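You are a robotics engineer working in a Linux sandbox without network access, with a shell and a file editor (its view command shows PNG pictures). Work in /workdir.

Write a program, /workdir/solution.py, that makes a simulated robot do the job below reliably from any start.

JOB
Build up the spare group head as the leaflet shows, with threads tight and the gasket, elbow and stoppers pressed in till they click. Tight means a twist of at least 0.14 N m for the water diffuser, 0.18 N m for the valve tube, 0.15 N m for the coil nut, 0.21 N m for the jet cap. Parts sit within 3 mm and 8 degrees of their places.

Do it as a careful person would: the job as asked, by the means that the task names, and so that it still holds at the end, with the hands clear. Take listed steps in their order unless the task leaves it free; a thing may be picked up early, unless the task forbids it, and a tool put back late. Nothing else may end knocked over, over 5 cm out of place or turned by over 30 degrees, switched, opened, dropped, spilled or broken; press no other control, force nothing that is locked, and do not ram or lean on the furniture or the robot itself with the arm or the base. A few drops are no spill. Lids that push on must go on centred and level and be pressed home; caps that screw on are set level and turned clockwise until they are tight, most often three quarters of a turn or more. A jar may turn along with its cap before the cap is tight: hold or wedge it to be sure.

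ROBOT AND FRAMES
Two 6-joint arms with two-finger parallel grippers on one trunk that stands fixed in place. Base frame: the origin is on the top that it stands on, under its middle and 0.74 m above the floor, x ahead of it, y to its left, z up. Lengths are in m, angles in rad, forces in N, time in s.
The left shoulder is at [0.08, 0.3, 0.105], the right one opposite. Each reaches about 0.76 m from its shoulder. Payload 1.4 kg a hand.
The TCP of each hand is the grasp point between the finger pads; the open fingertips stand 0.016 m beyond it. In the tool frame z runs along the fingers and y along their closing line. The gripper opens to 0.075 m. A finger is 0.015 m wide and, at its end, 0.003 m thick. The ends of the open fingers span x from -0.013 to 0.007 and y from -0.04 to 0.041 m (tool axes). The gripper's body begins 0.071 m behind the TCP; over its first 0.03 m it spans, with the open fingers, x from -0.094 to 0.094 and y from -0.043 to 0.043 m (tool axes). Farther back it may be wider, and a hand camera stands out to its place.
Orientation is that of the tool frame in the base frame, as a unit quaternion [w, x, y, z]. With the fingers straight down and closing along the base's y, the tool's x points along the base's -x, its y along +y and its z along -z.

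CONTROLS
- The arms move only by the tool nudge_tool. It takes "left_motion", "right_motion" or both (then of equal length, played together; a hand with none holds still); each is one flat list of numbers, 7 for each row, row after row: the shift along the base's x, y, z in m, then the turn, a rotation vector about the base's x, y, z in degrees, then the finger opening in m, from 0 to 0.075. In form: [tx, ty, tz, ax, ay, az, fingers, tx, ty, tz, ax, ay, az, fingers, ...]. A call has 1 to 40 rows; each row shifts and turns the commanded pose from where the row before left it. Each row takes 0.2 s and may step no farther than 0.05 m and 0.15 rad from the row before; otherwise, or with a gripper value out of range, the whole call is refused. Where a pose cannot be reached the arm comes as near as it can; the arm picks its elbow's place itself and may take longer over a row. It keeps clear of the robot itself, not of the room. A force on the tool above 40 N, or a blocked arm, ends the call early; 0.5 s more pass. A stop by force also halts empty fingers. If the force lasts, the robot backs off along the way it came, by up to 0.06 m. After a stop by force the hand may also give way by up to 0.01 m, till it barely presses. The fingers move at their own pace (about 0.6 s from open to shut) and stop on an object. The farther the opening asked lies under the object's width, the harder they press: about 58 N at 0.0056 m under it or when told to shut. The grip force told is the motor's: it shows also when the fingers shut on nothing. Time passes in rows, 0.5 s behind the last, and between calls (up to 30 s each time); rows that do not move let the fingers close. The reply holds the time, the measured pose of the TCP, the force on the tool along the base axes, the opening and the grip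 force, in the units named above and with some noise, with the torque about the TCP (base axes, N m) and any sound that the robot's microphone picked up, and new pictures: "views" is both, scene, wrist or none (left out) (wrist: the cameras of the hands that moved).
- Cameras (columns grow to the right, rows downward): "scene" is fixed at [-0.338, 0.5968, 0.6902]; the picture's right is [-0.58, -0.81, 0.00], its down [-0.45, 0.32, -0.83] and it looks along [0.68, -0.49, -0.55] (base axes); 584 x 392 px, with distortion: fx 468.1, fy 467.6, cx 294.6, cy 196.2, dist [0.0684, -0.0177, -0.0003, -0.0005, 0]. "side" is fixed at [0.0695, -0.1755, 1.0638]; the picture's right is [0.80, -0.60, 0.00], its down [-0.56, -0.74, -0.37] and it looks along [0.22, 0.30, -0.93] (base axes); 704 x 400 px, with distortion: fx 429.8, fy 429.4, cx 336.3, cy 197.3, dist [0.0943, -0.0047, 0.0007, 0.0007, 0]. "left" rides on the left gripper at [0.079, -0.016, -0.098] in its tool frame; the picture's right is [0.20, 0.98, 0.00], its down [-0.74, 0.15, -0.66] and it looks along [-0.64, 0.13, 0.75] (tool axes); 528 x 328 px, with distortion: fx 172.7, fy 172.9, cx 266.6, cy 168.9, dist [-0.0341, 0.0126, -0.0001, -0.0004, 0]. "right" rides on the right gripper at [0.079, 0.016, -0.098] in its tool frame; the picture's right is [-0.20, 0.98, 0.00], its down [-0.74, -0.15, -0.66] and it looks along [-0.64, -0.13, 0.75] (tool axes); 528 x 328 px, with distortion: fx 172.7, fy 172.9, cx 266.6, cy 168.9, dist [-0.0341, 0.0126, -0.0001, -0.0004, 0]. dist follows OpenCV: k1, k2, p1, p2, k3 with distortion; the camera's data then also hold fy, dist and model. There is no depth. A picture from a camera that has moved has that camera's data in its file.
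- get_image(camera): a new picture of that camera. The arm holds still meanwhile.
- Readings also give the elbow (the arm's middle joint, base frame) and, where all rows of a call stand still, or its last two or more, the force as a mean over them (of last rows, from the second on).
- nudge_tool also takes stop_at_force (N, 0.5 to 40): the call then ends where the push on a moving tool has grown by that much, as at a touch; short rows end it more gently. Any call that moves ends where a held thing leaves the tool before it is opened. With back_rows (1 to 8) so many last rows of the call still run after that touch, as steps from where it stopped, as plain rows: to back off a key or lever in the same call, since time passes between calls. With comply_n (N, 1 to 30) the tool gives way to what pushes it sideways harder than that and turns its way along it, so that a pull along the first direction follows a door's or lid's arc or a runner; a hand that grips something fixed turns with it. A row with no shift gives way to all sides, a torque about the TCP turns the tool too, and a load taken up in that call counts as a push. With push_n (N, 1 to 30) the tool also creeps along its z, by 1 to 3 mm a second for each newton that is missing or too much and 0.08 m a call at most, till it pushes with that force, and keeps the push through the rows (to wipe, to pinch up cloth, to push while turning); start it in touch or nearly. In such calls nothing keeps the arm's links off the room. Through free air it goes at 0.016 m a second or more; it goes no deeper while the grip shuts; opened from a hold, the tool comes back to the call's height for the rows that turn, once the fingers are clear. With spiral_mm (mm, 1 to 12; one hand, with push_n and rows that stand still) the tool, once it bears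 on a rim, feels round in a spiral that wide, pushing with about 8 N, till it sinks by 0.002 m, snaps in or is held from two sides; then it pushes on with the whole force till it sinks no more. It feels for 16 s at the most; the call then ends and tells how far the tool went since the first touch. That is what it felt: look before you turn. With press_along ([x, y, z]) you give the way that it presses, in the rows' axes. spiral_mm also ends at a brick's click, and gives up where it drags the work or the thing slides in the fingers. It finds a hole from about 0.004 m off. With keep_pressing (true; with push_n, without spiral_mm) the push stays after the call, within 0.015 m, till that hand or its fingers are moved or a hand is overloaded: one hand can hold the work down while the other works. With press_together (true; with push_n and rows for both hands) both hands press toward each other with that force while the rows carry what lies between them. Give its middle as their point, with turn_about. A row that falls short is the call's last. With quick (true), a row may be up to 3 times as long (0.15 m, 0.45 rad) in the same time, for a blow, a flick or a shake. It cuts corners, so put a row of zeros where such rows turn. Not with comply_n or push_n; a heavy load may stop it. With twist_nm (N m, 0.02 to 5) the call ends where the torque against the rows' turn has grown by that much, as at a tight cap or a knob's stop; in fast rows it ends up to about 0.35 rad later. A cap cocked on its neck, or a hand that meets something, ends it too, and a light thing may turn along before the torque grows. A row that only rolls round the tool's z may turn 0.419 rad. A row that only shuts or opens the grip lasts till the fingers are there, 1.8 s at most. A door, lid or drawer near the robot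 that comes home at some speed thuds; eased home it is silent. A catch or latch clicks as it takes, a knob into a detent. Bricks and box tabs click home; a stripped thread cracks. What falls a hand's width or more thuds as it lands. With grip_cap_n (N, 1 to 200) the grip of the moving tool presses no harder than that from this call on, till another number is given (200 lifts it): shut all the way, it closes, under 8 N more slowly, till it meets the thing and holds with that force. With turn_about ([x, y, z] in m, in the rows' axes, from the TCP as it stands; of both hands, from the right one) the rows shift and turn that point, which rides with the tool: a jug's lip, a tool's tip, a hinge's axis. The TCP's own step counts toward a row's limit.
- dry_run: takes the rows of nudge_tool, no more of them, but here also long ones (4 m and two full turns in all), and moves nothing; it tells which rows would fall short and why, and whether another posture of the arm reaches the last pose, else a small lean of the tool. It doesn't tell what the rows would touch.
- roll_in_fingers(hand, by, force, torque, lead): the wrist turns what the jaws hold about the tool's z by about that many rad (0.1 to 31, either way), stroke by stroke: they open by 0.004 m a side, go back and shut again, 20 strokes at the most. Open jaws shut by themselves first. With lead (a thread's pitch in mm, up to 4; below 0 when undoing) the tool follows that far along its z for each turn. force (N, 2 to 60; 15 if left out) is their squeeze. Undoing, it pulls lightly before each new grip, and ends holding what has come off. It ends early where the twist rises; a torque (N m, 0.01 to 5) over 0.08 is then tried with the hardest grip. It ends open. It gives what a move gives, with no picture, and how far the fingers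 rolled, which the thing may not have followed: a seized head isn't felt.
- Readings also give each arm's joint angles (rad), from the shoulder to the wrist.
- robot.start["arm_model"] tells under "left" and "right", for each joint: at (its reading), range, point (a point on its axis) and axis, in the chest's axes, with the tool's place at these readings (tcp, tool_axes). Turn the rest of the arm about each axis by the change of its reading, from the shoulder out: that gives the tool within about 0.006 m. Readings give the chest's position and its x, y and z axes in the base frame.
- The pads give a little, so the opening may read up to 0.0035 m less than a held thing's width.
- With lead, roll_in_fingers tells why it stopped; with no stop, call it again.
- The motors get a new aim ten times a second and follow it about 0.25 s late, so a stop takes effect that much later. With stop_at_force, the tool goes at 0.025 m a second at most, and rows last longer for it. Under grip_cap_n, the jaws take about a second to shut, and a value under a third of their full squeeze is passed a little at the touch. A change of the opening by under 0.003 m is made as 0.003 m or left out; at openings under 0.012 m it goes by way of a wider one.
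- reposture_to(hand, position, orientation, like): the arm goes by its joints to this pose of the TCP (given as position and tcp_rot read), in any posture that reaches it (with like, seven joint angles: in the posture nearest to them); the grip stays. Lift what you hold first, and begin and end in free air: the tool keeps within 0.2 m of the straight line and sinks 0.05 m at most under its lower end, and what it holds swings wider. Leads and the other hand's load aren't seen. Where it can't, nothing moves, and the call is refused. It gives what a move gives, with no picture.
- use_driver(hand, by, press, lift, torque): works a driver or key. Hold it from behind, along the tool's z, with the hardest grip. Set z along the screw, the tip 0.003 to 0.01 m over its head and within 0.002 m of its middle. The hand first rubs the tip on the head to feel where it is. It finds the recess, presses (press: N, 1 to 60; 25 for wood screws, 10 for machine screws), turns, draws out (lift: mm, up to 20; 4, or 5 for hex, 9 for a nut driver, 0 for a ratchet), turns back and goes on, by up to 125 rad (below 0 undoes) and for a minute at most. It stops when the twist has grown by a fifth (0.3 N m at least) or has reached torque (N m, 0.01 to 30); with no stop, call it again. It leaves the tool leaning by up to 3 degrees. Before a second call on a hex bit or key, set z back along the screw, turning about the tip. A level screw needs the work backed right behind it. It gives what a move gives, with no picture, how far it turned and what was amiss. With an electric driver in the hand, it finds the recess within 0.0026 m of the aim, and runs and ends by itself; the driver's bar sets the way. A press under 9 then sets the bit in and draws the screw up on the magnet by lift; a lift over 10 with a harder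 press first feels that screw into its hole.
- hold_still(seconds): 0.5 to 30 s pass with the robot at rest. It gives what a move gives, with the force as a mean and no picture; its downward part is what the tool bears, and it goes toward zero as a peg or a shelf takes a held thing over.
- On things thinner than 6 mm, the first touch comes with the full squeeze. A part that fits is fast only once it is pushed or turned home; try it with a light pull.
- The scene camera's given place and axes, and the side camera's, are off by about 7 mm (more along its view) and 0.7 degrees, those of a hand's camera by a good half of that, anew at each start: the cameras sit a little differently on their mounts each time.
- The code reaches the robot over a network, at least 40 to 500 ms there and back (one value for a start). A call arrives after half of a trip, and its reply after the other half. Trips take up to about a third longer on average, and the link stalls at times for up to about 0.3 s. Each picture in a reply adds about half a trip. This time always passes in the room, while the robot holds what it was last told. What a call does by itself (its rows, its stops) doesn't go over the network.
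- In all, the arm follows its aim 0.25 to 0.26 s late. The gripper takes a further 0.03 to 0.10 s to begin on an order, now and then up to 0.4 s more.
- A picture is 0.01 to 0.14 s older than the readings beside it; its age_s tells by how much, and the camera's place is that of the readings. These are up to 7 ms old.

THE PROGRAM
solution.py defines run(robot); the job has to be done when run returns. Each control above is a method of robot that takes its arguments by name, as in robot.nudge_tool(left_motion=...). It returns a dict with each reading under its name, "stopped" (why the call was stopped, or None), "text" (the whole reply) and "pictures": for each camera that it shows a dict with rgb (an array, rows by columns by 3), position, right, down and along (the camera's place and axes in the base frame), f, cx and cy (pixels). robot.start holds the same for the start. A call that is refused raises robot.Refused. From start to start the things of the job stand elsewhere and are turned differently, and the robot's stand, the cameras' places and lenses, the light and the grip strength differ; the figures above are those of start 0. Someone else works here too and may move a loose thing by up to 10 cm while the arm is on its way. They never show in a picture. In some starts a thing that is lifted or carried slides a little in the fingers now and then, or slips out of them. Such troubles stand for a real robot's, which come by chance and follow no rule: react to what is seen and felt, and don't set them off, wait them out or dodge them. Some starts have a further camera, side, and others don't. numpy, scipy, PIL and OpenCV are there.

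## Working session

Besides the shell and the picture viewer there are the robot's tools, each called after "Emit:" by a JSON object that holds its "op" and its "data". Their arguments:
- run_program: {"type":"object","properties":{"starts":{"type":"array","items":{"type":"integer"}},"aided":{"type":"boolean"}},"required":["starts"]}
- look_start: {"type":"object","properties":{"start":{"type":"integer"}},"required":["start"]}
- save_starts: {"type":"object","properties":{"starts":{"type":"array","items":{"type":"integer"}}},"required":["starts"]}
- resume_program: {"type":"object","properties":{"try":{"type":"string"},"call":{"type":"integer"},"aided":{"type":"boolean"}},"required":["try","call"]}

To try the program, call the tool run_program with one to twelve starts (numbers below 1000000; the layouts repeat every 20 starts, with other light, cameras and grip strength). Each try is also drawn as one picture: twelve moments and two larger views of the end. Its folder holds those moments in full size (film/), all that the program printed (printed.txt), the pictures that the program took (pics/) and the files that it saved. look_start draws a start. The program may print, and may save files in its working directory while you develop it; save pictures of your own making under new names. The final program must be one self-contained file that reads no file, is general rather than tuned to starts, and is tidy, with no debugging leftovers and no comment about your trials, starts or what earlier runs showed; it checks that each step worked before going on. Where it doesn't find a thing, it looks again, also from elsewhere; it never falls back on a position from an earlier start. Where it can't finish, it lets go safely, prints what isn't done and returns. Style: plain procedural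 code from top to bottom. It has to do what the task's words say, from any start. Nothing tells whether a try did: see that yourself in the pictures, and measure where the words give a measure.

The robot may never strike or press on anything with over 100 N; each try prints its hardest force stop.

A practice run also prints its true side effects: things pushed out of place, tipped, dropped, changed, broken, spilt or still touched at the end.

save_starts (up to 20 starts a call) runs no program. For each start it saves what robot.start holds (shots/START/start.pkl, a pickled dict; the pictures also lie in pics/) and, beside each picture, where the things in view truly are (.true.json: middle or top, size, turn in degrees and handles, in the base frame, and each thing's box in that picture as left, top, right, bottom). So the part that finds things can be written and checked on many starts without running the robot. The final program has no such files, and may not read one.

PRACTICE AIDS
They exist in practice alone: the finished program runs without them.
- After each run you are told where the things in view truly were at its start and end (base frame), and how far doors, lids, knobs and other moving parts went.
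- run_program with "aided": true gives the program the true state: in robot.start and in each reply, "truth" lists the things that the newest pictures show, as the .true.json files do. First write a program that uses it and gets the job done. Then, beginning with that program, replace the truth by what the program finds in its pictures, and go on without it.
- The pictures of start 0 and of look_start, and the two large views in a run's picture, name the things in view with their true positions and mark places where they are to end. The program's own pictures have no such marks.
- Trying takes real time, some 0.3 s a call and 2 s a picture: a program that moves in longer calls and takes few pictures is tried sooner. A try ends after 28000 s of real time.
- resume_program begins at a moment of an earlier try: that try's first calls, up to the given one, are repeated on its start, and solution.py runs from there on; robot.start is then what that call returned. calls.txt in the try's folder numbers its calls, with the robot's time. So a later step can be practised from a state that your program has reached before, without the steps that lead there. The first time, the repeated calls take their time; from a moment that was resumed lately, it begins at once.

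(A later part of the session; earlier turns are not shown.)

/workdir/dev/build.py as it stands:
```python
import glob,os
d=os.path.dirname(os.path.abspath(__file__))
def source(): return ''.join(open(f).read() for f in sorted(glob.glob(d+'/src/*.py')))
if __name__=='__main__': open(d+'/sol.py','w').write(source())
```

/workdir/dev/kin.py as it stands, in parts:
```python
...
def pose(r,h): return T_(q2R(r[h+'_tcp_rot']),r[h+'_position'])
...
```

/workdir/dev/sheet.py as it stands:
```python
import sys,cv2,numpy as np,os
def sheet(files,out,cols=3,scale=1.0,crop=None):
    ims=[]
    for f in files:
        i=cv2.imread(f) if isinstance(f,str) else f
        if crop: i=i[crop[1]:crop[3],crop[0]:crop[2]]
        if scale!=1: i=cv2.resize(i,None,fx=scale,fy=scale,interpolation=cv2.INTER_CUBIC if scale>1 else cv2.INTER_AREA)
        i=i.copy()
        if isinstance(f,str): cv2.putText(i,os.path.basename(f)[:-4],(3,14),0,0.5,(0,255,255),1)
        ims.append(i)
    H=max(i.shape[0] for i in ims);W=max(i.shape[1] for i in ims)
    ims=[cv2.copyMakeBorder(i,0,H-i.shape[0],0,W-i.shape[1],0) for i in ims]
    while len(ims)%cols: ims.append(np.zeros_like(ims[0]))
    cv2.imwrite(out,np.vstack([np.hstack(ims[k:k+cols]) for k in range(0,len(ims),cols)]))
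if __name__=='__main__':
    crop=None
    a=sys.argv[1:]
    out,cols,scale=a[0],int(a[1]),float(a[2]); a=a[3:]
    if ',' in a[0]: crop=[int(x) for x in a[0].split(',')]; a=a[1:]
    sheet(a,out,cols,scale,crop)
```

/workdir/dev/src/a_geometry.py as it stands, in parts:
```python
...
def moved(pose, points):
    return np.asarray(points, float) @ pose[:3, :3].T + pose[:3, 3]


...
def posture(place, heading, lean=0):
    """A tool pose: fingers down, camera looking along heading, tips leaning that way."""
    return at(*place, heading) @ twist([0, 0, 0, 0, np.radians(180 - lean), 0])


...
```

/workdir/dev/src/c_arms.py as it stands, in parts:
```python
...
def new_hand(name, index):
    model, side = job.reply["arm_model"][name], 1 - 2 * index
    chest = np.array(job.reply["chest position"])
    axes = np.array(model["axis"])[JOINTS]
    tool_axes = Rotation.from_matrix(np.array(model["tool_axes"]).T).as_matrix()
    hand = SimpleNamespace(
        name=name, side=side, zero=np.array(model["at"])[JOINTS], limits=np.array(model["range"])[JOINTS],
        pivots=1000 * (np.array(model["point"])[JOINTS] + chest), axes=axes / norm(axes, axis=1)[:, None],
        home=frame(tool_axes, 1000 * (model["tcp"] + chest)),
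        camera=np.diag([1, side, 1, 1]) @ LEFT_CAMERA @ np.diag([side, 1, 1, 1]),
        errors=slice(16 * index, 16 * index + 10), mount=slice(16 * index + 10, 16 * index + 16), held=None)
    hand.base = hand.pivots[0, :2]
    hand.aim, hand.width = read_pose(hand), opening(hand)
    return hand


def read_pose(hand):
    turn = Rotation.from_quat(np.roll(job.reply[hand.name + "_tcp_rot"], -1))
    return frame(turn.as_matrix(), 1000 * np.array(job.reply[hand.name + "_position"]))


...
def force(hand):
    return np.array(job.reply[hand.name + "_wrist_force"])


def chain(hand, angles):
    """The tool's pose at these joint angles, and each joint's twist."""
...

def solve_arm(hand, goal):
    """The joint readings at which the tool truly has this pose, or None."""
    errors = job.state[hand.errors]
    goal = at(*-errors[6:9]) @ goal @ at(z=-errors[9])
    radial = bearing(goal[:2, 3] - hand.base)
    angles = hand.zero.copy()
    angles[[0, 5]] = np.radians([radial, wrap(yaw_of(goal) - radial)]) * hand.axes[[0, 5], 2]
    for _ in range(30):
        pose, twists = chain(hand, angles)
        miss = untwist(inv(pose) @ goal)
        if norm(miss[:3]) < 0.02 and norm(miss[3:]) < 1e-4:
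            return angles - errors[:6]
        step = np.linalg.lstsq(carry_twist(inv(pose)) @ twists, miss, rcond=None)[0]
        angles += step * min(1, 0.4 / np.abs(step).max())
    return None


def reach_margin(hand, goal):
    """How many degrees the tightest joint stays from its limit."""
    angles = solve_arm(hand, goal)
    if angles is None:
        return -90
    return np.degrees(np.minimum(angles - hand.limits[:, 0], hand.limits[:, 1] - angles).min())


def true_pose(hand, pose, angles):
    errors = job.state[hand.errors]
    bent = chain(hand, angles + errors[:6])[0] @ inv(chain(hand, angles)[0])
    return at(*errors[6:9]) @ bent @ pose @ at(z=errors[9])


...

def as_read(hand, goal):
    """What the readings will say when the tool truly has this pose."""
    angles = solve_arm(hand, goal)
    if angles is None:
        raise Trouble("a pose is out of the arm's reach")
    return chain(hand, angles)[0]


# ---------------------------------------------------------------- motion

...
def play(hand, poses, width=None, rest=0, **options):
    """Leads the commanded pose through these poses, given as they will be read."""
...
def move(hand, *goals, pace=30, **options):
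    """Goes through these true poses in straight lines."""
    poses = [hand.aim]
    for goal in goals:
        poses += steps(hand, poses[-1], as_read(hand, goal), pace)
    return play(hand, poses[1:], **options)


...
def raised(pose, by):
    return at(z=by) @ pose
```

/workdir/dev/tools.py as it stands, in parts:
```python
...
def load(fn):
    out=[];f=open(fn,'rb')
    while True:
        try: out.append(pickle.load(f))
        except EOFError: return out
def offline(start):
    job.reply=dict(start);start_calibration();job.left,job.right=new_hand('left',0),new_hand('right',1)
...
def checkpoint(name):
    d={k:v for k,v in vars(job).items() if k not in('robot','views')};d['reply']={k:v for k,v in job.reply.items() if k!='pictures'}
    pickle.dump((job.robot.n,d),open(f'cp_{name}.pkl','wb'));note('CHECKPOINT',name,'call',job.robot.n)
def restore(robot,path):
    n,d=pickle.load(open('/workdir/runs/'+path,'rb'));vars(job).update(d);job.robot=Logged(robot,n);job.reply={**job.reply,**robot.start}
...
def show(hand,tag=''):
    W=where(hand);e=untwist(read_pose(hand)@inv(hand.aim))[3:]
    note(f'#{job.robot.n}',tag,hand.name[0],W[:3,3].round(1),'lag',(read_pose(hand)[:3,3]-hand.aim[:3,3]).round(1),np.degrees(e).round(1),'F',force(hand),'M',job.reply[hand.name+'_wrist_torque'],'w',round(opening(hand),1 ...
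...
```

```bash
cd /workdir/runs/009_start0; cat notes.txt | cut -c1-250
```

```text
#24 at bar l [284.2  53.2  29.3] lag [12.5 -6.9 14. ] [-1.4 -2.8 -0.4] F [-0.7 -0.9  3.9] M [0.17, 0.05, 0.03] w 61.9 0.0
#25 grip l [283.3  54.5  29.2] lag [11.5 -5.6 13.9] [-1.2 -2.7  0.1] F [-0.7  0.6  6.2] M [0.08, 0.05, -0.03] w 40.0 58.2
#26 yaw -162.9 [([0.276, 0.053], -164.0)] l [283.7  54.8  28.9] lag [13.1 -5.  15.8] [-0.  -3.1 -8.1] F [-1.2  7.   4.9] M [-1.15, -0.58, -1.48] w 40.0 57.6
#27 yaw -159.9 [([0.276, 0.053], -164.0)] l [282.9  55.5  28.7] lag [13.8 -4.  17.5] [  1.1  -3.5 -14.1] F [3.1 4.3 7.4] M [-0.03, 0.64, -2.27] w 41.2 58.1
#28 yaw -155.4 [([0.276, 0.052], -163.0)] l [282.4  55.3  28.5] lag [14.  -3.  19.1] [  1.8  -3.3 -18.6] F [1.5 7.2 8.4] M [-0.89, 0.28, -3.35] w 43.6 57.9
#29 yaw -148.0 [([0.275, 0.051], -161.0)] l [282.1  55.7  28.8] lag [13.9 -1.7 20.9] [  2.7  -3.6 -20.2] F [0.5 6.6 8.5] M [-0.8, 0.21, -3.27] w 47.5 57.9
#30 yaw -141.0 [([0.275, 0.049], -158.0)] l [280.6  55.6  28.6] lag [12.1 -0.6 22.7] [  2.7  -3.3 -22.2] F [2.6 7.1 9.2] M [-0.46, 0.43, -3.91] w 50.8 58.0
#31 yaw -132.8 [([0.274, 0.048], -155.0)] l [278.8  55.6  28.4] lag [ 8.6  0.4 24.2] [  2.3  -2.4 -23. ] F [-2.8  7.6 10.9] M [-1.11, -0.77, -3.82] w 55.1 57.9
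#32 yaw -126.0 [([0.273, 0.047], -151.0)] l [277.8  54.9  29.1] lag [ 4.2  0.9 26.5] [  2.3  -1.1 -25.3] F [-6.9  5.5 15.4] M [-1.11, -0.8, -3.85] w 58.6 57.5
#33 relax l [277.5  52.4  31.6] lag [-0.2 -2.1  2.4] [ 1.1  0.2 -9.7] F [-4.4  5.3  0.8] M [-0.96, -0.91, -1.84] w 49.9 52.7
#34 relax l [277.4  52.4  31.5] lag [-0.3 -2.1  2.4] [ 1.1  0.2 -9.7] F [-3.3  5.2  0. ] M [-0.9, -0.68, -1.84] w 49.8 52.9
#35 yaw -137.1 [([0.273, 0.047], -151.0)] l [278.   53.   31.3] lag [  0.4 -15.9   6.3] [ -1.6  -0.1 -11.1] F [-0.7 -0.2  3. ] M [-0.32, -0.2, -1.65] w 47.8 52.1
#36 yaw -137.5 [([0.273, 0.047], -151.0)] l [278.6  54.   30.9] lag [  1.  -28.9  10.2] [ -4.5   0.2 -12.9] F [-3.2 -2.4  5.3] M [-0.26, -0.04, -1.7] w 47.3 50.4
#37 yaw -137.2 [([0.273, 0.047], -151.0)] l [278.6  55.   30.8] lag [  1.  -41.9  14. ] [ -7.2   0.6 -14.5] F [-6.5 -2.8  6.9] M [-0.44, -0.52, -2.03] w 47.3 49.4
#38 yaw -137.1 [([0.273, 0.047], -151.0)] l [278.6  55.8  30.1] lag [  1.  -55.1  17.1] [ -9.9   0.7 -16. ] F [-5.4 -6.5 11.5] M [-0.18, 0.09, -2.04] w 47.3 50.5
#39 yaw -137.2 [([0.273, 0.047], -151.0)] l [278.9  56.8  30. ] lag [  1.3 -68.2  20.1] [-12.9   0.7 -17.5] F [-10.   -7.8  14.4] M [-0.14, -0.24, -2.19] w 47.0 49.4
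#40 yaw -137.3 [([0.273, 0.047], -151.0)] l [277.6  56.2  29.8] lag [ 14.2 -68.5  22.8] [-13.9  -0.3 -19.3] F [-0.6 -5.2 15.5] M [-0.52, 0.65, -2.78] w 47.4 50.7
#41 yaw -137.2 [([0.273, 0.047], -151.0)] l [276.9  56.6  29.3] lag [ 27.7 -67.9  25.1] [-13.6  -2.6 -20.6] F [ 1.1 -4.1 16.6] M [-0.63, 0.61, -2.93] w 47.8 52.3
#42 yaw -137.2 [([0.273, 0.047], -151.0)] l [275.2  57.8  28.3] lag [ 40.  -66.7  26.4] [-13.4  -5.4 -21.8] F [ 5.6 -5.8 18. ] M [-0.12, 1.21, -2.81] w 47.9 53.9
#43 yaw -137.1 [([0.273, 0.047], -151.0)] l [274.   57.7  27.9] lag [ 52.8 -66.9  27.3] [-13.5  -8.2 -22.8] F [ 7.5 -6.6 17.5] M [0.08, 1.31, -3.05] w 47.9 53.6
#44 yaw -136.8 [([0.273, 0.047], -151.0)] l [273.4  57.4  28. ] lag [ 66.2 -67.2  28.2] [-13.9 -11.2 -23.6] F [12.4 -5.7 19.3] M [0.34, 1.63, -3.09] w 48.1 54.8
#45 yaw -136.7 [([0.273, 0.047], -151.0)] l [272.5  57.3  27.9] lag [ 79.3 -67.3  29.1] [-14.7 -14.  -24.2] F [15.9 -3.9 20.9] M [0.47, 1.72, -3.0] w 48.2 55.7
#46 yaw -136.9 [([0.273, 0.047], -151.0)] l [270.7  56.4  27.7] lag [ 91.5 -68.2  29.8] [-15.5 -16.7 -25.1] F [20.  -4.6 21.8] M [0.63, 1.92, -3.25] w 48.2 55.4
#47 yaw -136.9 [([0.273, 0.047], -151.0)] l [270.2  56.2  27.5] lag [105.  -68.4  30.2] [-16.3 -19.5 -26. ] F [22.8 -2.3 23.4] M [0.64, 1.94, -3.35] w 48.4 56.2
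#48 relax l [275.1  50.2  31.2] lag [ 5.3 -5.7  3.7] [ 1.6 -1.8 -7.3] F [-2.1  1.6  1.5] M [-0.24, -0.79, -1.27] w 42.2 55.4
#49 open l [277.3  53.6  31.7] lag [ 7.3 -2.5  4.2] [ 0.2 -1.3 -1. ] F [ 0.5 -0.9  0.9] M [0.06, 0.03, -0.03] w 62.2 0.0
```

```bash
cd /workdir/dev; cat > /tmp/t.py <<'E'
import sys;sys.path.insert(0,'/workdir/dev')
from tools import *
offline(pickle.load(open('../shots/0/start.pkl','rb')));h=job.left
for roll in(0,45,90):
  print('roll',roll,'  z= 30 60 80 100 120 140 160 180')
  for lean in(0,10,20,30,40):
    row=[]
    for z in(30,60,80,100,120,140,160,180):
        lo,hi=250,700
        for _ in range(8):
            m=(lo+hi)/2
            if reach_margin(h,posture([60+m,300,z],roll,lean))>2.5: lo=m
            else: hi=m
        row.append(round(lo))
    print('  lean',lean,row)
for s in range(20):
    T={}
    for f in glob.glob(f'../shots/{s}/pics/*.true.json'):
        for t in json.load(open(f))['things']: T[t['name']]=t
    t=T['spare group head'];H=at(*(1000*np.array(t['centre'][:2])),0,t['yaw']);o=''
    for n,p in(('bowl',[BOWL,0,0]),('valve',[VALVE,0,0]),('jet',[JET,0,0]),('h1',[BLOCK,32.5,0]),('h2',[BLOCK,-32.5,0])):
        q=moved(H,p);o+=f' {n} x{q[0]:.0f} L{norm(q[:2]-[60,300]):.0f} R{norm(q[:2]-[60,-300]):.0f} |'
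    print(s,o)
L=load('../runs/009_start0/log.pkl');print([ (l[3]['left_position'],l[3]['left_tcp_rot']) for l in L[8:10]])
E
python3 /tmp/t.py
```

```text
roll 0   z= 30 60 80 100 120 140 160 180
  lean 0 [457, 438, 422, 403, 378, 345, 294, 250]
  lean 10 [505, 493, 482, 468, 452, 433, 408, 375]
  lean 20 [549, 538, 529, 519, 508, 496, 480, 461]
  lean 30 [593, 582, 575, 566, 556, 544, 531, 517]
  lean 40 [637, 628, 621, 612, 603, 593, 582, 568]
roll 45   z= 30 60 80 100 120 140 160 180
  lean 0 [468, 450, 435, 413, 389, 357, 304, 250]
  lean 10 [505, 491, 479, 463, 445, 422, 392, 350]
  lean 20 [537, 524, 515, 505, 491, 475, 454, 428]
  lean 30 [566, 556, 547, 538, 528, 515, 501, 484]
  lean 40 [598, 589, 580, 572, 561, 551, 538, 526]
roll 90   z= 30 60 80 100 120 140 160 180
  lean 0 [500, 480, 464, 443, 419, 387, 334, 250]
  lean 10 [498, 479, 463, 442, 417, 382, 326, 250]
  lean 20 [496, 475, 457, 436, 408, 370, 250, 250]
  lean 30 [489, 468, 449, 424, 391, 336, 250, 250]
  lean 40 [477, 452, 429, 398, 347, 250, 250, 250]
0  bowl x345 L365 R470 | valve x269 L325 R408 | jet x214 L306 R369 | h1 x179 L331 R315 | h2 x161 L266 R368 |
1  bowl x191 L337 R317 | valve x262 L402 R323 | jet x312 L450 R339 | h1 x368 L477 R387 | h2 x338 L506 R330 |
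2  bowl x278 L393 R350 | valve x299 L346 R424 | jet x314 L320 R478 | h1 x294 L274 R514 | h2 x357 L337 R531 |
3  bowl x310 L393 R388 | valve x234 L329 R364 | jet x180 L289 R357 | h1 x126 L289 R326 | h2 x145 L235 R391 |
4  bowl x206 L275 R395 | valve x282 L306 R448 | jet x337 L339 R490 | h1 x372 L346 R546 | h2 x390 L393 R508 |
5  bowl x152 L341 R287 | valve x229 L353 R337 | jet x284 L371 R378 | h1 x321 L363 R434 | h2 x336 L420 R396 |
6  bowl x169 L319 R320 | valve x246 L336 R371 | jet x301 L358 R413 | h1 x337 L354 R469 | h2 x353 L408 R431 |
7  bowl x289 L311 R452 | valve x258 L346 R373 | jet x236 L379 R317 | h1 x248 L434 R281 | h2 x188 L387 R267 |
8  bowl x300 L252 R574 | valve x331 L311 R524 | jet x353 L357 R493 | h1 x401 L413 R501 | h2 x341 L382 R442 |
9  bowl x211 L254 R423 | valve x284 L282 R483 | jet x336 L313 R529 | h1 x364 L320 R585 | h2 x391 L367 R550 |
10  bowl x202 L356 R308 | valve x263 L342 R383 | jet x306 L343 R437 | h1 x320 L319 R490 | h2 x362 L382 R474 |
11  bowl x146 L173 R458 | valve x226 L229 R471 | jet x282 L276 R489 | h1 x331 L303 R536 | h2 x324 L332 R478 |
12  bowl x237 L202 R532 | valve x287 L278 R495 | jet x322 L332 R475 | h1 x376 L385 R495 | h2 x326 L372 R432 |
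13  bowl x309 L373 R407 | valve x229 L333 R356 | jet x173 L314 R327 | h1 x131 L337 R279 | h2 x124 L273 R341 |
14  bowl x319 L346 R451 | valve x239 L300 R402 | jet x183 L276 R374 | h1 x142 L296 R326 | h2 x134 L232 R387 |
15  bowl x184 L327 R322 | valve x238 L302 R398 | jet x277 L297 R452 | h1 x284 L268 R505 | h2 x332 L333 R490 |
16  bowl x299 L381 R386 | valve x237 L303 R396 | jet x193 L249 R412 | h1 x137 L221 R400 | h2 x178 L196 R459 |
17  bowl x153 L319 R309 | valve x233 L351 R342 | jet x289 L382 R374 | h1 x335 L387 R428 | h2 x335 L435 R380 |
18  bowl x321 L361 R437 | valve x250 L344 R367 | jet x200 L343 R319 | h1 x175 L381 R263 | h2 x145 L317 R306 |
19  bowl x285 L337 R415 | valve x216 L262 R420 | jet x168 L211 R433 | h1 x112 L193 R418 | h2 x146 L155 R478 |
[([0.2856, 0.0574, 0.0267], [0.004, 0.987, 0.158, -0.002]), ([0.2846, 0.0587, 0.0266], [0.002, 0.987, 0.162, -0.003])]
```

```bash
cd /workdir/dev; python3 - <<'E'
s=open('src/c_arms.py').read()
a=s.index("def solve_arm");b=s.index("def true_pose")
s=s[:a]+'''def arm_shape(hand, poses):
    """For tool poses: the six joints' angles in the arm's own terms, and the places of the wrist's two motors."""
    tool_x, tool_z = poses[:, :3, 0], poses[:, :3, 2]
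    centre = poses[:, :3, :3] @ hand.wrist + poses[:, :3, 3]
    swing = np.arctan2(centre[:, 1] - hand.base[1], centre[:, 0] - hand.base[0])
    out, up = np.c_[np.cos(swing), np.sin(swing), 0 * swing], np.array([0, 0, 1])
    pitch = np.arctan2((tool_z * out).sum(1), -tool_z[:, 2])
    bend = np.arcsin(np.clip((tool_z * np.cross(up, out)).sum(1), -1, 1))
    ahead = out * np.cos(pitch)[:, None] + up * np.sin(pitch)[:, None]
    roll = np.arctan2((np.cross(ahead, -tool_x) * tool_z).sum(1), -(ahead * tool_x).sum(1))
    elbow_end = centre + hand.links[2] * (up * np.cos(pitch)[:, None] - out * np.sin(pitch)[:, None])
    reach = ((elbow_end - [*hand.base, 0]) * out).sum(1) - norm(hand.pivots[1, :2] - hand.base)
    rise = elbow_end[:, 2] - hand.pivots[1, 2]
    upper, fore, chord = hand.links[0], hand.links[1], np.hypot(reach, rise)
    lift = np.arctan2(rise, reach) + np.arccos(np.clip((upper ** 2 + chord ** 2 - fore ** 2) / (2 * upper * chord), -1, 1))
    fold = np.arccos(np.clip((chord ** 2 - upper ** 2 - fore ** 2) / (2 * upper * fore), -1, 1))
    angles = np.c_[swing * hand.axes[0, 2], -lift, fold, lift - fold - pitch, bend * hand.axes[4, 0],
                   -roll * hand.axes[5, 2]]
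    return angles, np.stack([elbow_end, centre + 40 * ahead], 1)


def solve_arm(hand, goals):
    """The joint readings at which the tool truly has these poses."""
    errors = job.state[hand.errors]
    angles = arm_shape(hand, at(*-errors[6:9]) @ np.reshape(goals, (-1, 4, 4)) @ at(z=-errors[9]))[0]
    return angles - hand.shape_at_zero + hand.zero - errors[:6]


def reach_margin(hand, goals):
    """How many degrees the tightest joint stays from its limit."""
    angles = solve_arm(hand, goals)
    return np.degrees(np.minimum(angles - hand.limits[:, 0], hand.limits[:, 1] - angles).min(1))


'''+s[b:]
a=s.index("def as_read");b=s.index("# ---------------------------------------------------------------- motion")
s=s[:a]+'''def as_read(hand, goal):
    """What the readings will say when the tool truly has this pose."""
    errors, angles = job.state[hand.errors], solve_arm(hand, goal)[0]
    bent = chain(hand, angles + errors[:6])[0] @ inv(chain(hand, angles)[0])
    return inv(bent) @ at(*-errors[6:9]) @ goal @ at(z=-errors[9])


'''+s[b:]
s=s.replace("""    hand.base = hand.pivots[0, :2]
""","""    hand.base = hand.pivots[0, :2]
    centre = hand.pivots[5] + hand.axes[5] * ((hand.pivots[4] - hand.pivots[5]) @ hand.axes[5])
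    hand.wrist = moved(inv(hand.home), centre)
    hand.links = norm(np.diff([*hand.pivots[1:4], centre], axis=0), axis=1)
    hand.shape_at_zero = arm_shape(hand, hand.home[None])[0][0]
""")
open('src/c_arms.py','w').write(s)
E
cat > /tmp/t.py <<'E'
import sys;sys.path.insert(0,'/workdir/dev')
from tools import *
offline(pickle.load(open('../shots/3/start.pkl','rb')))
rng=np.random.default_rng(0)
for h in(job.left,job.right):
    print(h.wrist,h.links,h.pivots[3]-moved(h.home,h.wrist))
    for k in range(4):
        q=h.zero+rng.uniform(-.5,.5,6);print(np.degrees(solve_arm(h,chain(h,q)[0])[0]-q))
E
python3 /tmp/t.py
cat > ../solution.py <<'E'
import sys; sys.path.insert(0,'/workdir/dev')
from tools import *
def run(robot):
    restore(robot,'007_start0/cp_cal.pkl');old=job.left,job.right;job.reply['arm_model']=pickle.load(open('/workdir/shots/0/start.pkl','rb'))['arm_model']
    job.left,job.right=new_hand('left',0),new_hand('right',1);job.left.aim,job.right.aim=old[0].aim,old[1].aim
    L,R=job.left,job.right;checkpoint('cal')
    out=[]
    def ang(h,T): return arm_shape(h,T[None])[0][0]
    for h,p in((L,[170,170,60]),(R,[150,-170,60])):
        g=posture(p,-50*h.side,10);move(h,raised(g,60),g,width=0)
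        for d in([1,0,0],[0,1,0],[0,0,1]):
            for s in [.7]*6+[-.7]*10+[.7]*4:
                play(h,[at(*np.array(d)*s)@h.aim]);out.append((h.name,h.aim.copy(),read_pose(h),ang(h,h.aim),ang(h,read_pose(h)),force(h)))
        for lean in(0,30):
            g=posture([*p[:2],26],-50*h.side,lean);move(h,raised(g,15),g,pace=8)
            for k in range(7):
                play(h,[raised(h.aim,-3)]);show(h,f'touch {lean} read z {read_pose(h)[2,3]:.1f}')
            move(h,raised(g,30))
        move(h,posture([250,h.side*300,150],0))
    pickle.dump(out,open('stick.pkl','wb'))
E
```

```text
[ -44.06   -0.01 -166.31] [263.94 252.29  74.01] [ 0.45 -0.16 74.01]
[ 0.    0.01 -0.03  0.02 -0.4  -0.  ]
[ 0.   -0.    0.01 -0.01 -0.4   0.  ]
[ 0.   -0.    0.    0.   -0.46  0.  ]
[ 0.    0.01 -0.03  0.02 -0.21 -0.  ]
[ -44.07   -0.02 -166.33] [264.11 252.23  73.99] [ 0.55  0.15 73.99]
[ 0.   -0.    0.01 -0.   -0.24 -0.  ]
[ 0.    0.   -0.    0.   -0.03  0.  ]
[ 0.   -0.    0.   -0.   -0.09  0.  ]
[ 0.    0.   -0.    0.    0.35 -0.  ]
```

```bash
cd /workdir; ls; ls dev dev/src; wc -l dev/src/*; cat solution.py
```

```text
dev
pics
runs
shots
solution.py
start0
dev:
__pycache__
ba.py
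ba3.pkl
bigba.py
build.py
cal.py
crops.py
devlib.py
fing.pkl
fing.py
fing2.py
kin.py
m1.py
m2.pkl
m2.py
m3.py
m4.py
m5.pkl
m5.py
sheet.py
src
t1.py
t2.py
t3.py
t4.py
t5.py
tools.py
vis.py

dev/src:
a_geometry.py
b_things.py
c_arms.py
d_pictures.py
  171 dev/src/a_geometry.py
   42 dev/src/b_things.py
  174 dev/src/c_arms.py
  246 dev/src/d_pictures.py
  633 total
import sys; sys.path.insert(0,'/workdir/dev')
from tools import *
def run(robot):
    restore(robot,'007_start0/cp_cal.pkl');old=job.left,job.right;job.reply['arm_model']=pickle.load(open('/workdir/shots/0/start.pkl','rb'))['arm_model']
    job.left,job.right=new_hand('left',0),new_hand('right',1);job.left.aim,job.right.aim=old[0].aim,old[1].aim
    L,R=job.left,job.right;checkpoint('cal')
    out=[]
    def ang(h,T): return arm_shape(h,T[None])[0][0]
    for h,p in((L,[170,170,60]),(R,[150,-170,60])):
        g=posture(p,-50*h.side,10);move(h,raised(g,60),g,width=0)
        for d in([1,0,0],[0,1,0],[0,0,1]):
            for s in [.7]*6+[-.7]*10+[.7]*4:
                play(h,[at(*np.array(d)*s)@h.aim]);out.append((h.name,h.aim.copy(),read_pose(h),ang(h,h.aim),ang(h,read_pose(h)),force(h)))
        for lean in(0,30):
            g=posture([*p[:2],26],-50*h.side,lean);move(h,raised(g,15),g,pace=8)
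            for k in range(7):
                play(h,[raised(h.aim,-3)]);show(h,f'touch {lean} read z {read_pose(h)[2,3]:.1f}')
            move(h,raised(g,30))
        move(h,posture([250,h.side*300,150],0))
    pickle.dump(out,open('stick.pkl','wb'))
```

```bash
cd /workdir; cat dev/src/a_geometry.py dev/src/b_things.py
```

```text
"""Builds up the spare group head with two arms.

Lengths are in mm and angles in degrees, except in twists (mm, rad) and in the
calls to the robot. Poses are 4 x 4 matrices.
"""
import itertools
from types import SimpleNamespace

import cv2
import numpy as np
from numpy.linalg import inv, norm
from scipy.spatial.transform import Rotation

job = SimpleNamespace()


class Trouble(Exception):
    """A step did not work."""


# ---------------------------------------------------------------- geometry

def rotation(vector):
    return cv2.Rodrigues(np.array(vector, float))[0]


def frame(axes, place):
    pose = np.eye(4)
    pose[:3, :3], pose[:3, 3] = axes, place
    return pose


def at(x=0, y=0, z=0, yaw=0):
    return frame(rotation([0, 0, np.radians(yaw)]), [x, y, z])


def twist(six):
    return frame(rotation(six[3:]), six[:3])


def untwist(pose):
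    return np.r_[pose[:3, 3], Rotation.from_matrix(pose[:3, :3]).as_rotvec()]


def carry_twist(pose):
    """The matrix that takes a twist in the pose's frame to the outer frame."""
    axes = pose[:3, :3]
    return np.block([[axes, np.cross(pose[:3, 3], axes.T).T], [np.zeros((3, 3)), axes]])


def moved(pose, points):
    return np.asarray(points, float) @ pose[:3, :3].T + pose[:3, 3]


def wrap(angle, period=360):
    return (angle + period / 2) % period - period / 2


def bearing(vector):
    return np.degrees(np.arctan2(vector[1], vector[0]))


def yaw_of(pose):
    return bearing(pose[:2, 1]) - 90


def tilt_of(pose):
    return np.degrees(np.arccos(np.clip(pose[2, 2], -1, 1)))


def posture(place, heading, lean=0):
    """A tool pose: fingers down, camera looking along heading, tips leaning that way."""
    return at(*place, heading) @ twist([0, 0, 0, 0, np.radians(180 - lean), 0])


def spread(*sigmas):
    """The covariance of a twist, from standard deviations in mm and degrees."""
    return np.diag(np.r_[sigmas[:3], np.radians(sigmas[3:])] ** 2)


def grid(*axes):
    return np.array(list(itertools.product(*axes)), float)


# ---------------------------------------------------------------- solids
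# A shape is a list of upright solids. "edges" names those that are looked for
# in pictures: top, bottom, sides and the rim of the hole.

def disc(radius, low, high, edges="tbs", hole=0, x=0, y=0):
    return SimpleNamespace(middle=np.array([x, y], float), radius=radius, corners=None,
                           low=low, high=high, edges=edges, hole=hole)


def prism(corners, low, high, edges="tbs", hole=0):
    corners = np.array(corners, float)
    middle = corners.mean(0)
    return SimpleNamespace(middle=middle, radius=norm(corners - middle, axis=1).max(), corners=corners,
                           low=low, high=high, edges=edges, hole=hole)


def box(x0, x1, y0, y1, low, high, edges="tbs", hole=0):
    return prism([[x0, y0], [x1, y0], [x1, y1], [x0, y1]], low, high, edges, hole)


def hexagon(flats, low, high, edges="tbs"):
    angle = np.radians(30 + 60 * np.arange(6))
    return prism(flats / 3 ** 0.5 * np.c_[np.cos(angle), np.sin(angle)], low, high, edges)


def circle(middle, radius, z, step):
    """Points on a level circle, each with its direction along the circle."""
    angle = np.linspace(0, 2 * np.pi, max(8, round(2 * np.pi * radius / step)), endpoint=False)
    cos, sin = np.cos(angle), np.sin(angle)
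    return np.c_[middle[0] + radius * cos, middle[1] + radius * sin, z + 0 * cos, -sin, cos, 0 * cos]


def line(start, end, step):
    start, span = np.array(start, float), np.subtract(end, start)
    count = max(1, round(norm(span) / step))
    share = (np.arange(count)[:, None] + 0.5) / count
    return np.c_[start + share * span, np.tile(span / norm(span), (count, 1))]


def solid_edges(solid, eye, step):
    pieces, corners = [], solid.corners
    for letter, z in (("t", solid.high), ("b", solid.low)):
        if letter in solid.edges and corners is None:
            pieces.append(circle(solid.middle, solid.radius, z, step))
        elif letter in solid.edges:
            pieces += [line([*a, z], [*b, z], step) for a, b in zip(np.roll(corners, 1, 0), corners)]
    if "s" in solid.edges:
        if corners is None:
            away = eye[:2] - solid.middle
            angle = np.radians(bearing(away)) + np.array([1, -1]) * np.arccos(min(1, solid.radius / norm(away)))
            corners = solid.middle + solid.radius * np.c_[np.cos(angle), np.sin(angle)]
        pieces += [line([*corner, solid.low], [*corner, solid.high], step) for corner in corners]
    if "h" in solid.edges:
        pieces.append(circle(solid.middle, solid.hole, solid.high, step))
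    return pieces


def round_span(start, rays, radius):
    square, lead = (rays ** 2).sum(1) + 1e-12, rays @ start
    room = lead ** 2 - square * (start @ start - radius ** 2)
    root = np.sqrt(np.maximum(room, 0))
    return np.where(room > 0, (-lead - root) / square, np.inf), np.where(room > 0, (root - lead) / square, -np.inf)


def hidden(shape, eye, points, grow=-0.2):
    """Which of the points the shape hides from the eye."""
    rays = points - eye + 1e-9
    result = np.zeros(len(points), bool)
    for solid in shape:
        low, high = (solid.low - grow - eye[2]) / rays[:, 2], (solid.high + grow - eye[2]) / rays[:, 2]
        enter, leave = np.maximum(np.minimum(low, high), 0), np.maximum(low, high)
        if solid.corners is None:
            first, last = round_span(eye[:2] - solid.middle, rays[:, :2], solid.radius + grow)
        else:
            sides = solid.corners - np.roll(solid.corners, 1, 0)
            normals = np.c_[sides[:, 1], -sides[:, 0]] / norm(sides, axis=1)[:, None]
            speed = rays[:, :2] @ normals.T + 1e-12
            meet = (((solid.corners - eye[:2]) * normals).sum(1) + grow) / speed
            first, last = np.where(speed < 0, meet, -np.inf).max(1), np.where(speed > 0, meet, np.inf).min(1)
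        enter, leave = np.maximum(enter, first), np.minimum(leave, last)
        if solid.hole:
            first, last = round_span(eye[:2] - solid.middle, rays[:, :2], solid.hole - grow)
            enter = np.where((first <= enter) & (enter < last), last, enter)
        result |= (enter < leave) & (enter < 1)
    return result


# ---------------------------------------------------------------- the things

FINGER_EDGES = [([5.61, 3.54, 13.31], [6.04, 7.61, -10.98]), ([6.04, 7.61, -10.98], [6.05, 22.5, -47.3]),
                ([-7.83, -0.51, 11.9], [-47.83, 2.01, -31.44])]
FINGER_HULLS = [[[6, 0, 16], [6, 3.3, 16], [-2, 0, 17], [-8, -0.5, 12], [-8, 3, 12], [6, 7.6, -11], [6, 0, -11]],
                [[6, 0, -11], [6, 7.6, -11], [-8, -0.5, 12], [-8, 3, 12], [6, 27, -57], [6, 28, -70], [6, 0, -70],
                 [-48, 1, -31], [-90, 2, -62], [-60, 24, -62]]]
GRIPPER_HULL = grid([-94, 8], [-62, 62], [-60, -140])


def rounded_box(half_x, half_y, corner):
    angles = np.radians([0, 45, 90])
    quarter = np.c_[half_x - corner + corner * np.cos(angles), half_y - corner + corner * np.sin(angles)]
    return np.vstack([quarter, quarter[::-1] * [-1, 1], -quarter, quarter[::-1] * [1, -1]])


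BOWL, VALVE, JET, BLOCK = -72.3, 7.7, 64.2, 109.8
TRAY = [prism(rounded_box(93.8, 113.9, 10), 0, 15.3, "t")]
HEAD = [box(-125, 125, -58, 58, 0, 8.7), disc(45.7, 41, 47.5, "tsh", 37, BOWL), disc(44, 9, 41, "", 0, BOWL),
        box(-30, 96.6, -20, 20, 9, 40, ""), box(96.6, 122.8, -48.5, 48.5, 9, 43.9, "t"),
        disc(5.5, 43.8, 43.9, "t", 0, BLOCK, 32.5), disc(5.5, 43.8, 43.9, "t", 0, BLOCK, -32.5),
        disc(25.1, 41, 44.4, "t", 0, BOWL), disc(3.5, 44.4, 54.3, "ts", 0, BOWL),
        disc(13.8, 40, 48.3, "tbs", 0, VALVE), disc(8.3, 48.3, 56, "tsh", 6.5, VALVE),
        disc(14.8, 40, 48.3, "tbs", 0, JET), disc(10.1, 48.3, 54, "tsh", 9.1, JET)]
SHAPES = {
    "water diffuser": [disc(14.6, 0, 12, "tbsh", 4.4)],
    "shower cup": [disc(27.8, 1.5, 20, "ts"), disc(30, 0, 1.5, "b")],
    "blue gasket": [disc(36.5, 0, 8, "tbh", 29)],
    "flow jet": [hexagon(10.3, 8, 22), disc(3.9, 0, 8, "bs")],
    "jet strainer": [disc(7.8, 0, 22)],
    "copper ring": [disc(14.9, 0, 2, "tbh", 11.7)],
    "jet cap": [hexagon(29, 0, 22), disc(13.3, 22, 26, "ts")],
    "valve seal": [disc(14.1, 0, 3, "tbh", 9.9)],
    "valve plunger": [disc(5.4, 0, 28)],
    "valve tube": [hexagon(25, 0, 11), disc(8, 11, 44.5), disc(4.9, 44.5, 56, "ts"), disc(3.9, 56, 69, "ts")],
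    "solenoid coil": [box(-17, 17, -17.8, 17.8, 0, 36, "tbsh", 8.3)],
    "coil washer": [disc(11.9, 0, 2, "tbh", 5.6)],
    "coil nut": [disc(12.1, 0, 10, "tbsh", 5.3)],
    "drain elbow": [disc(8.3, 0, 21), box(-4, 4, 8, 21.5, 12, 19, "t")],
    "red stopper": [disc(8.4, 7, 20), disc(4.7, 0, 7, "bs")]}
```

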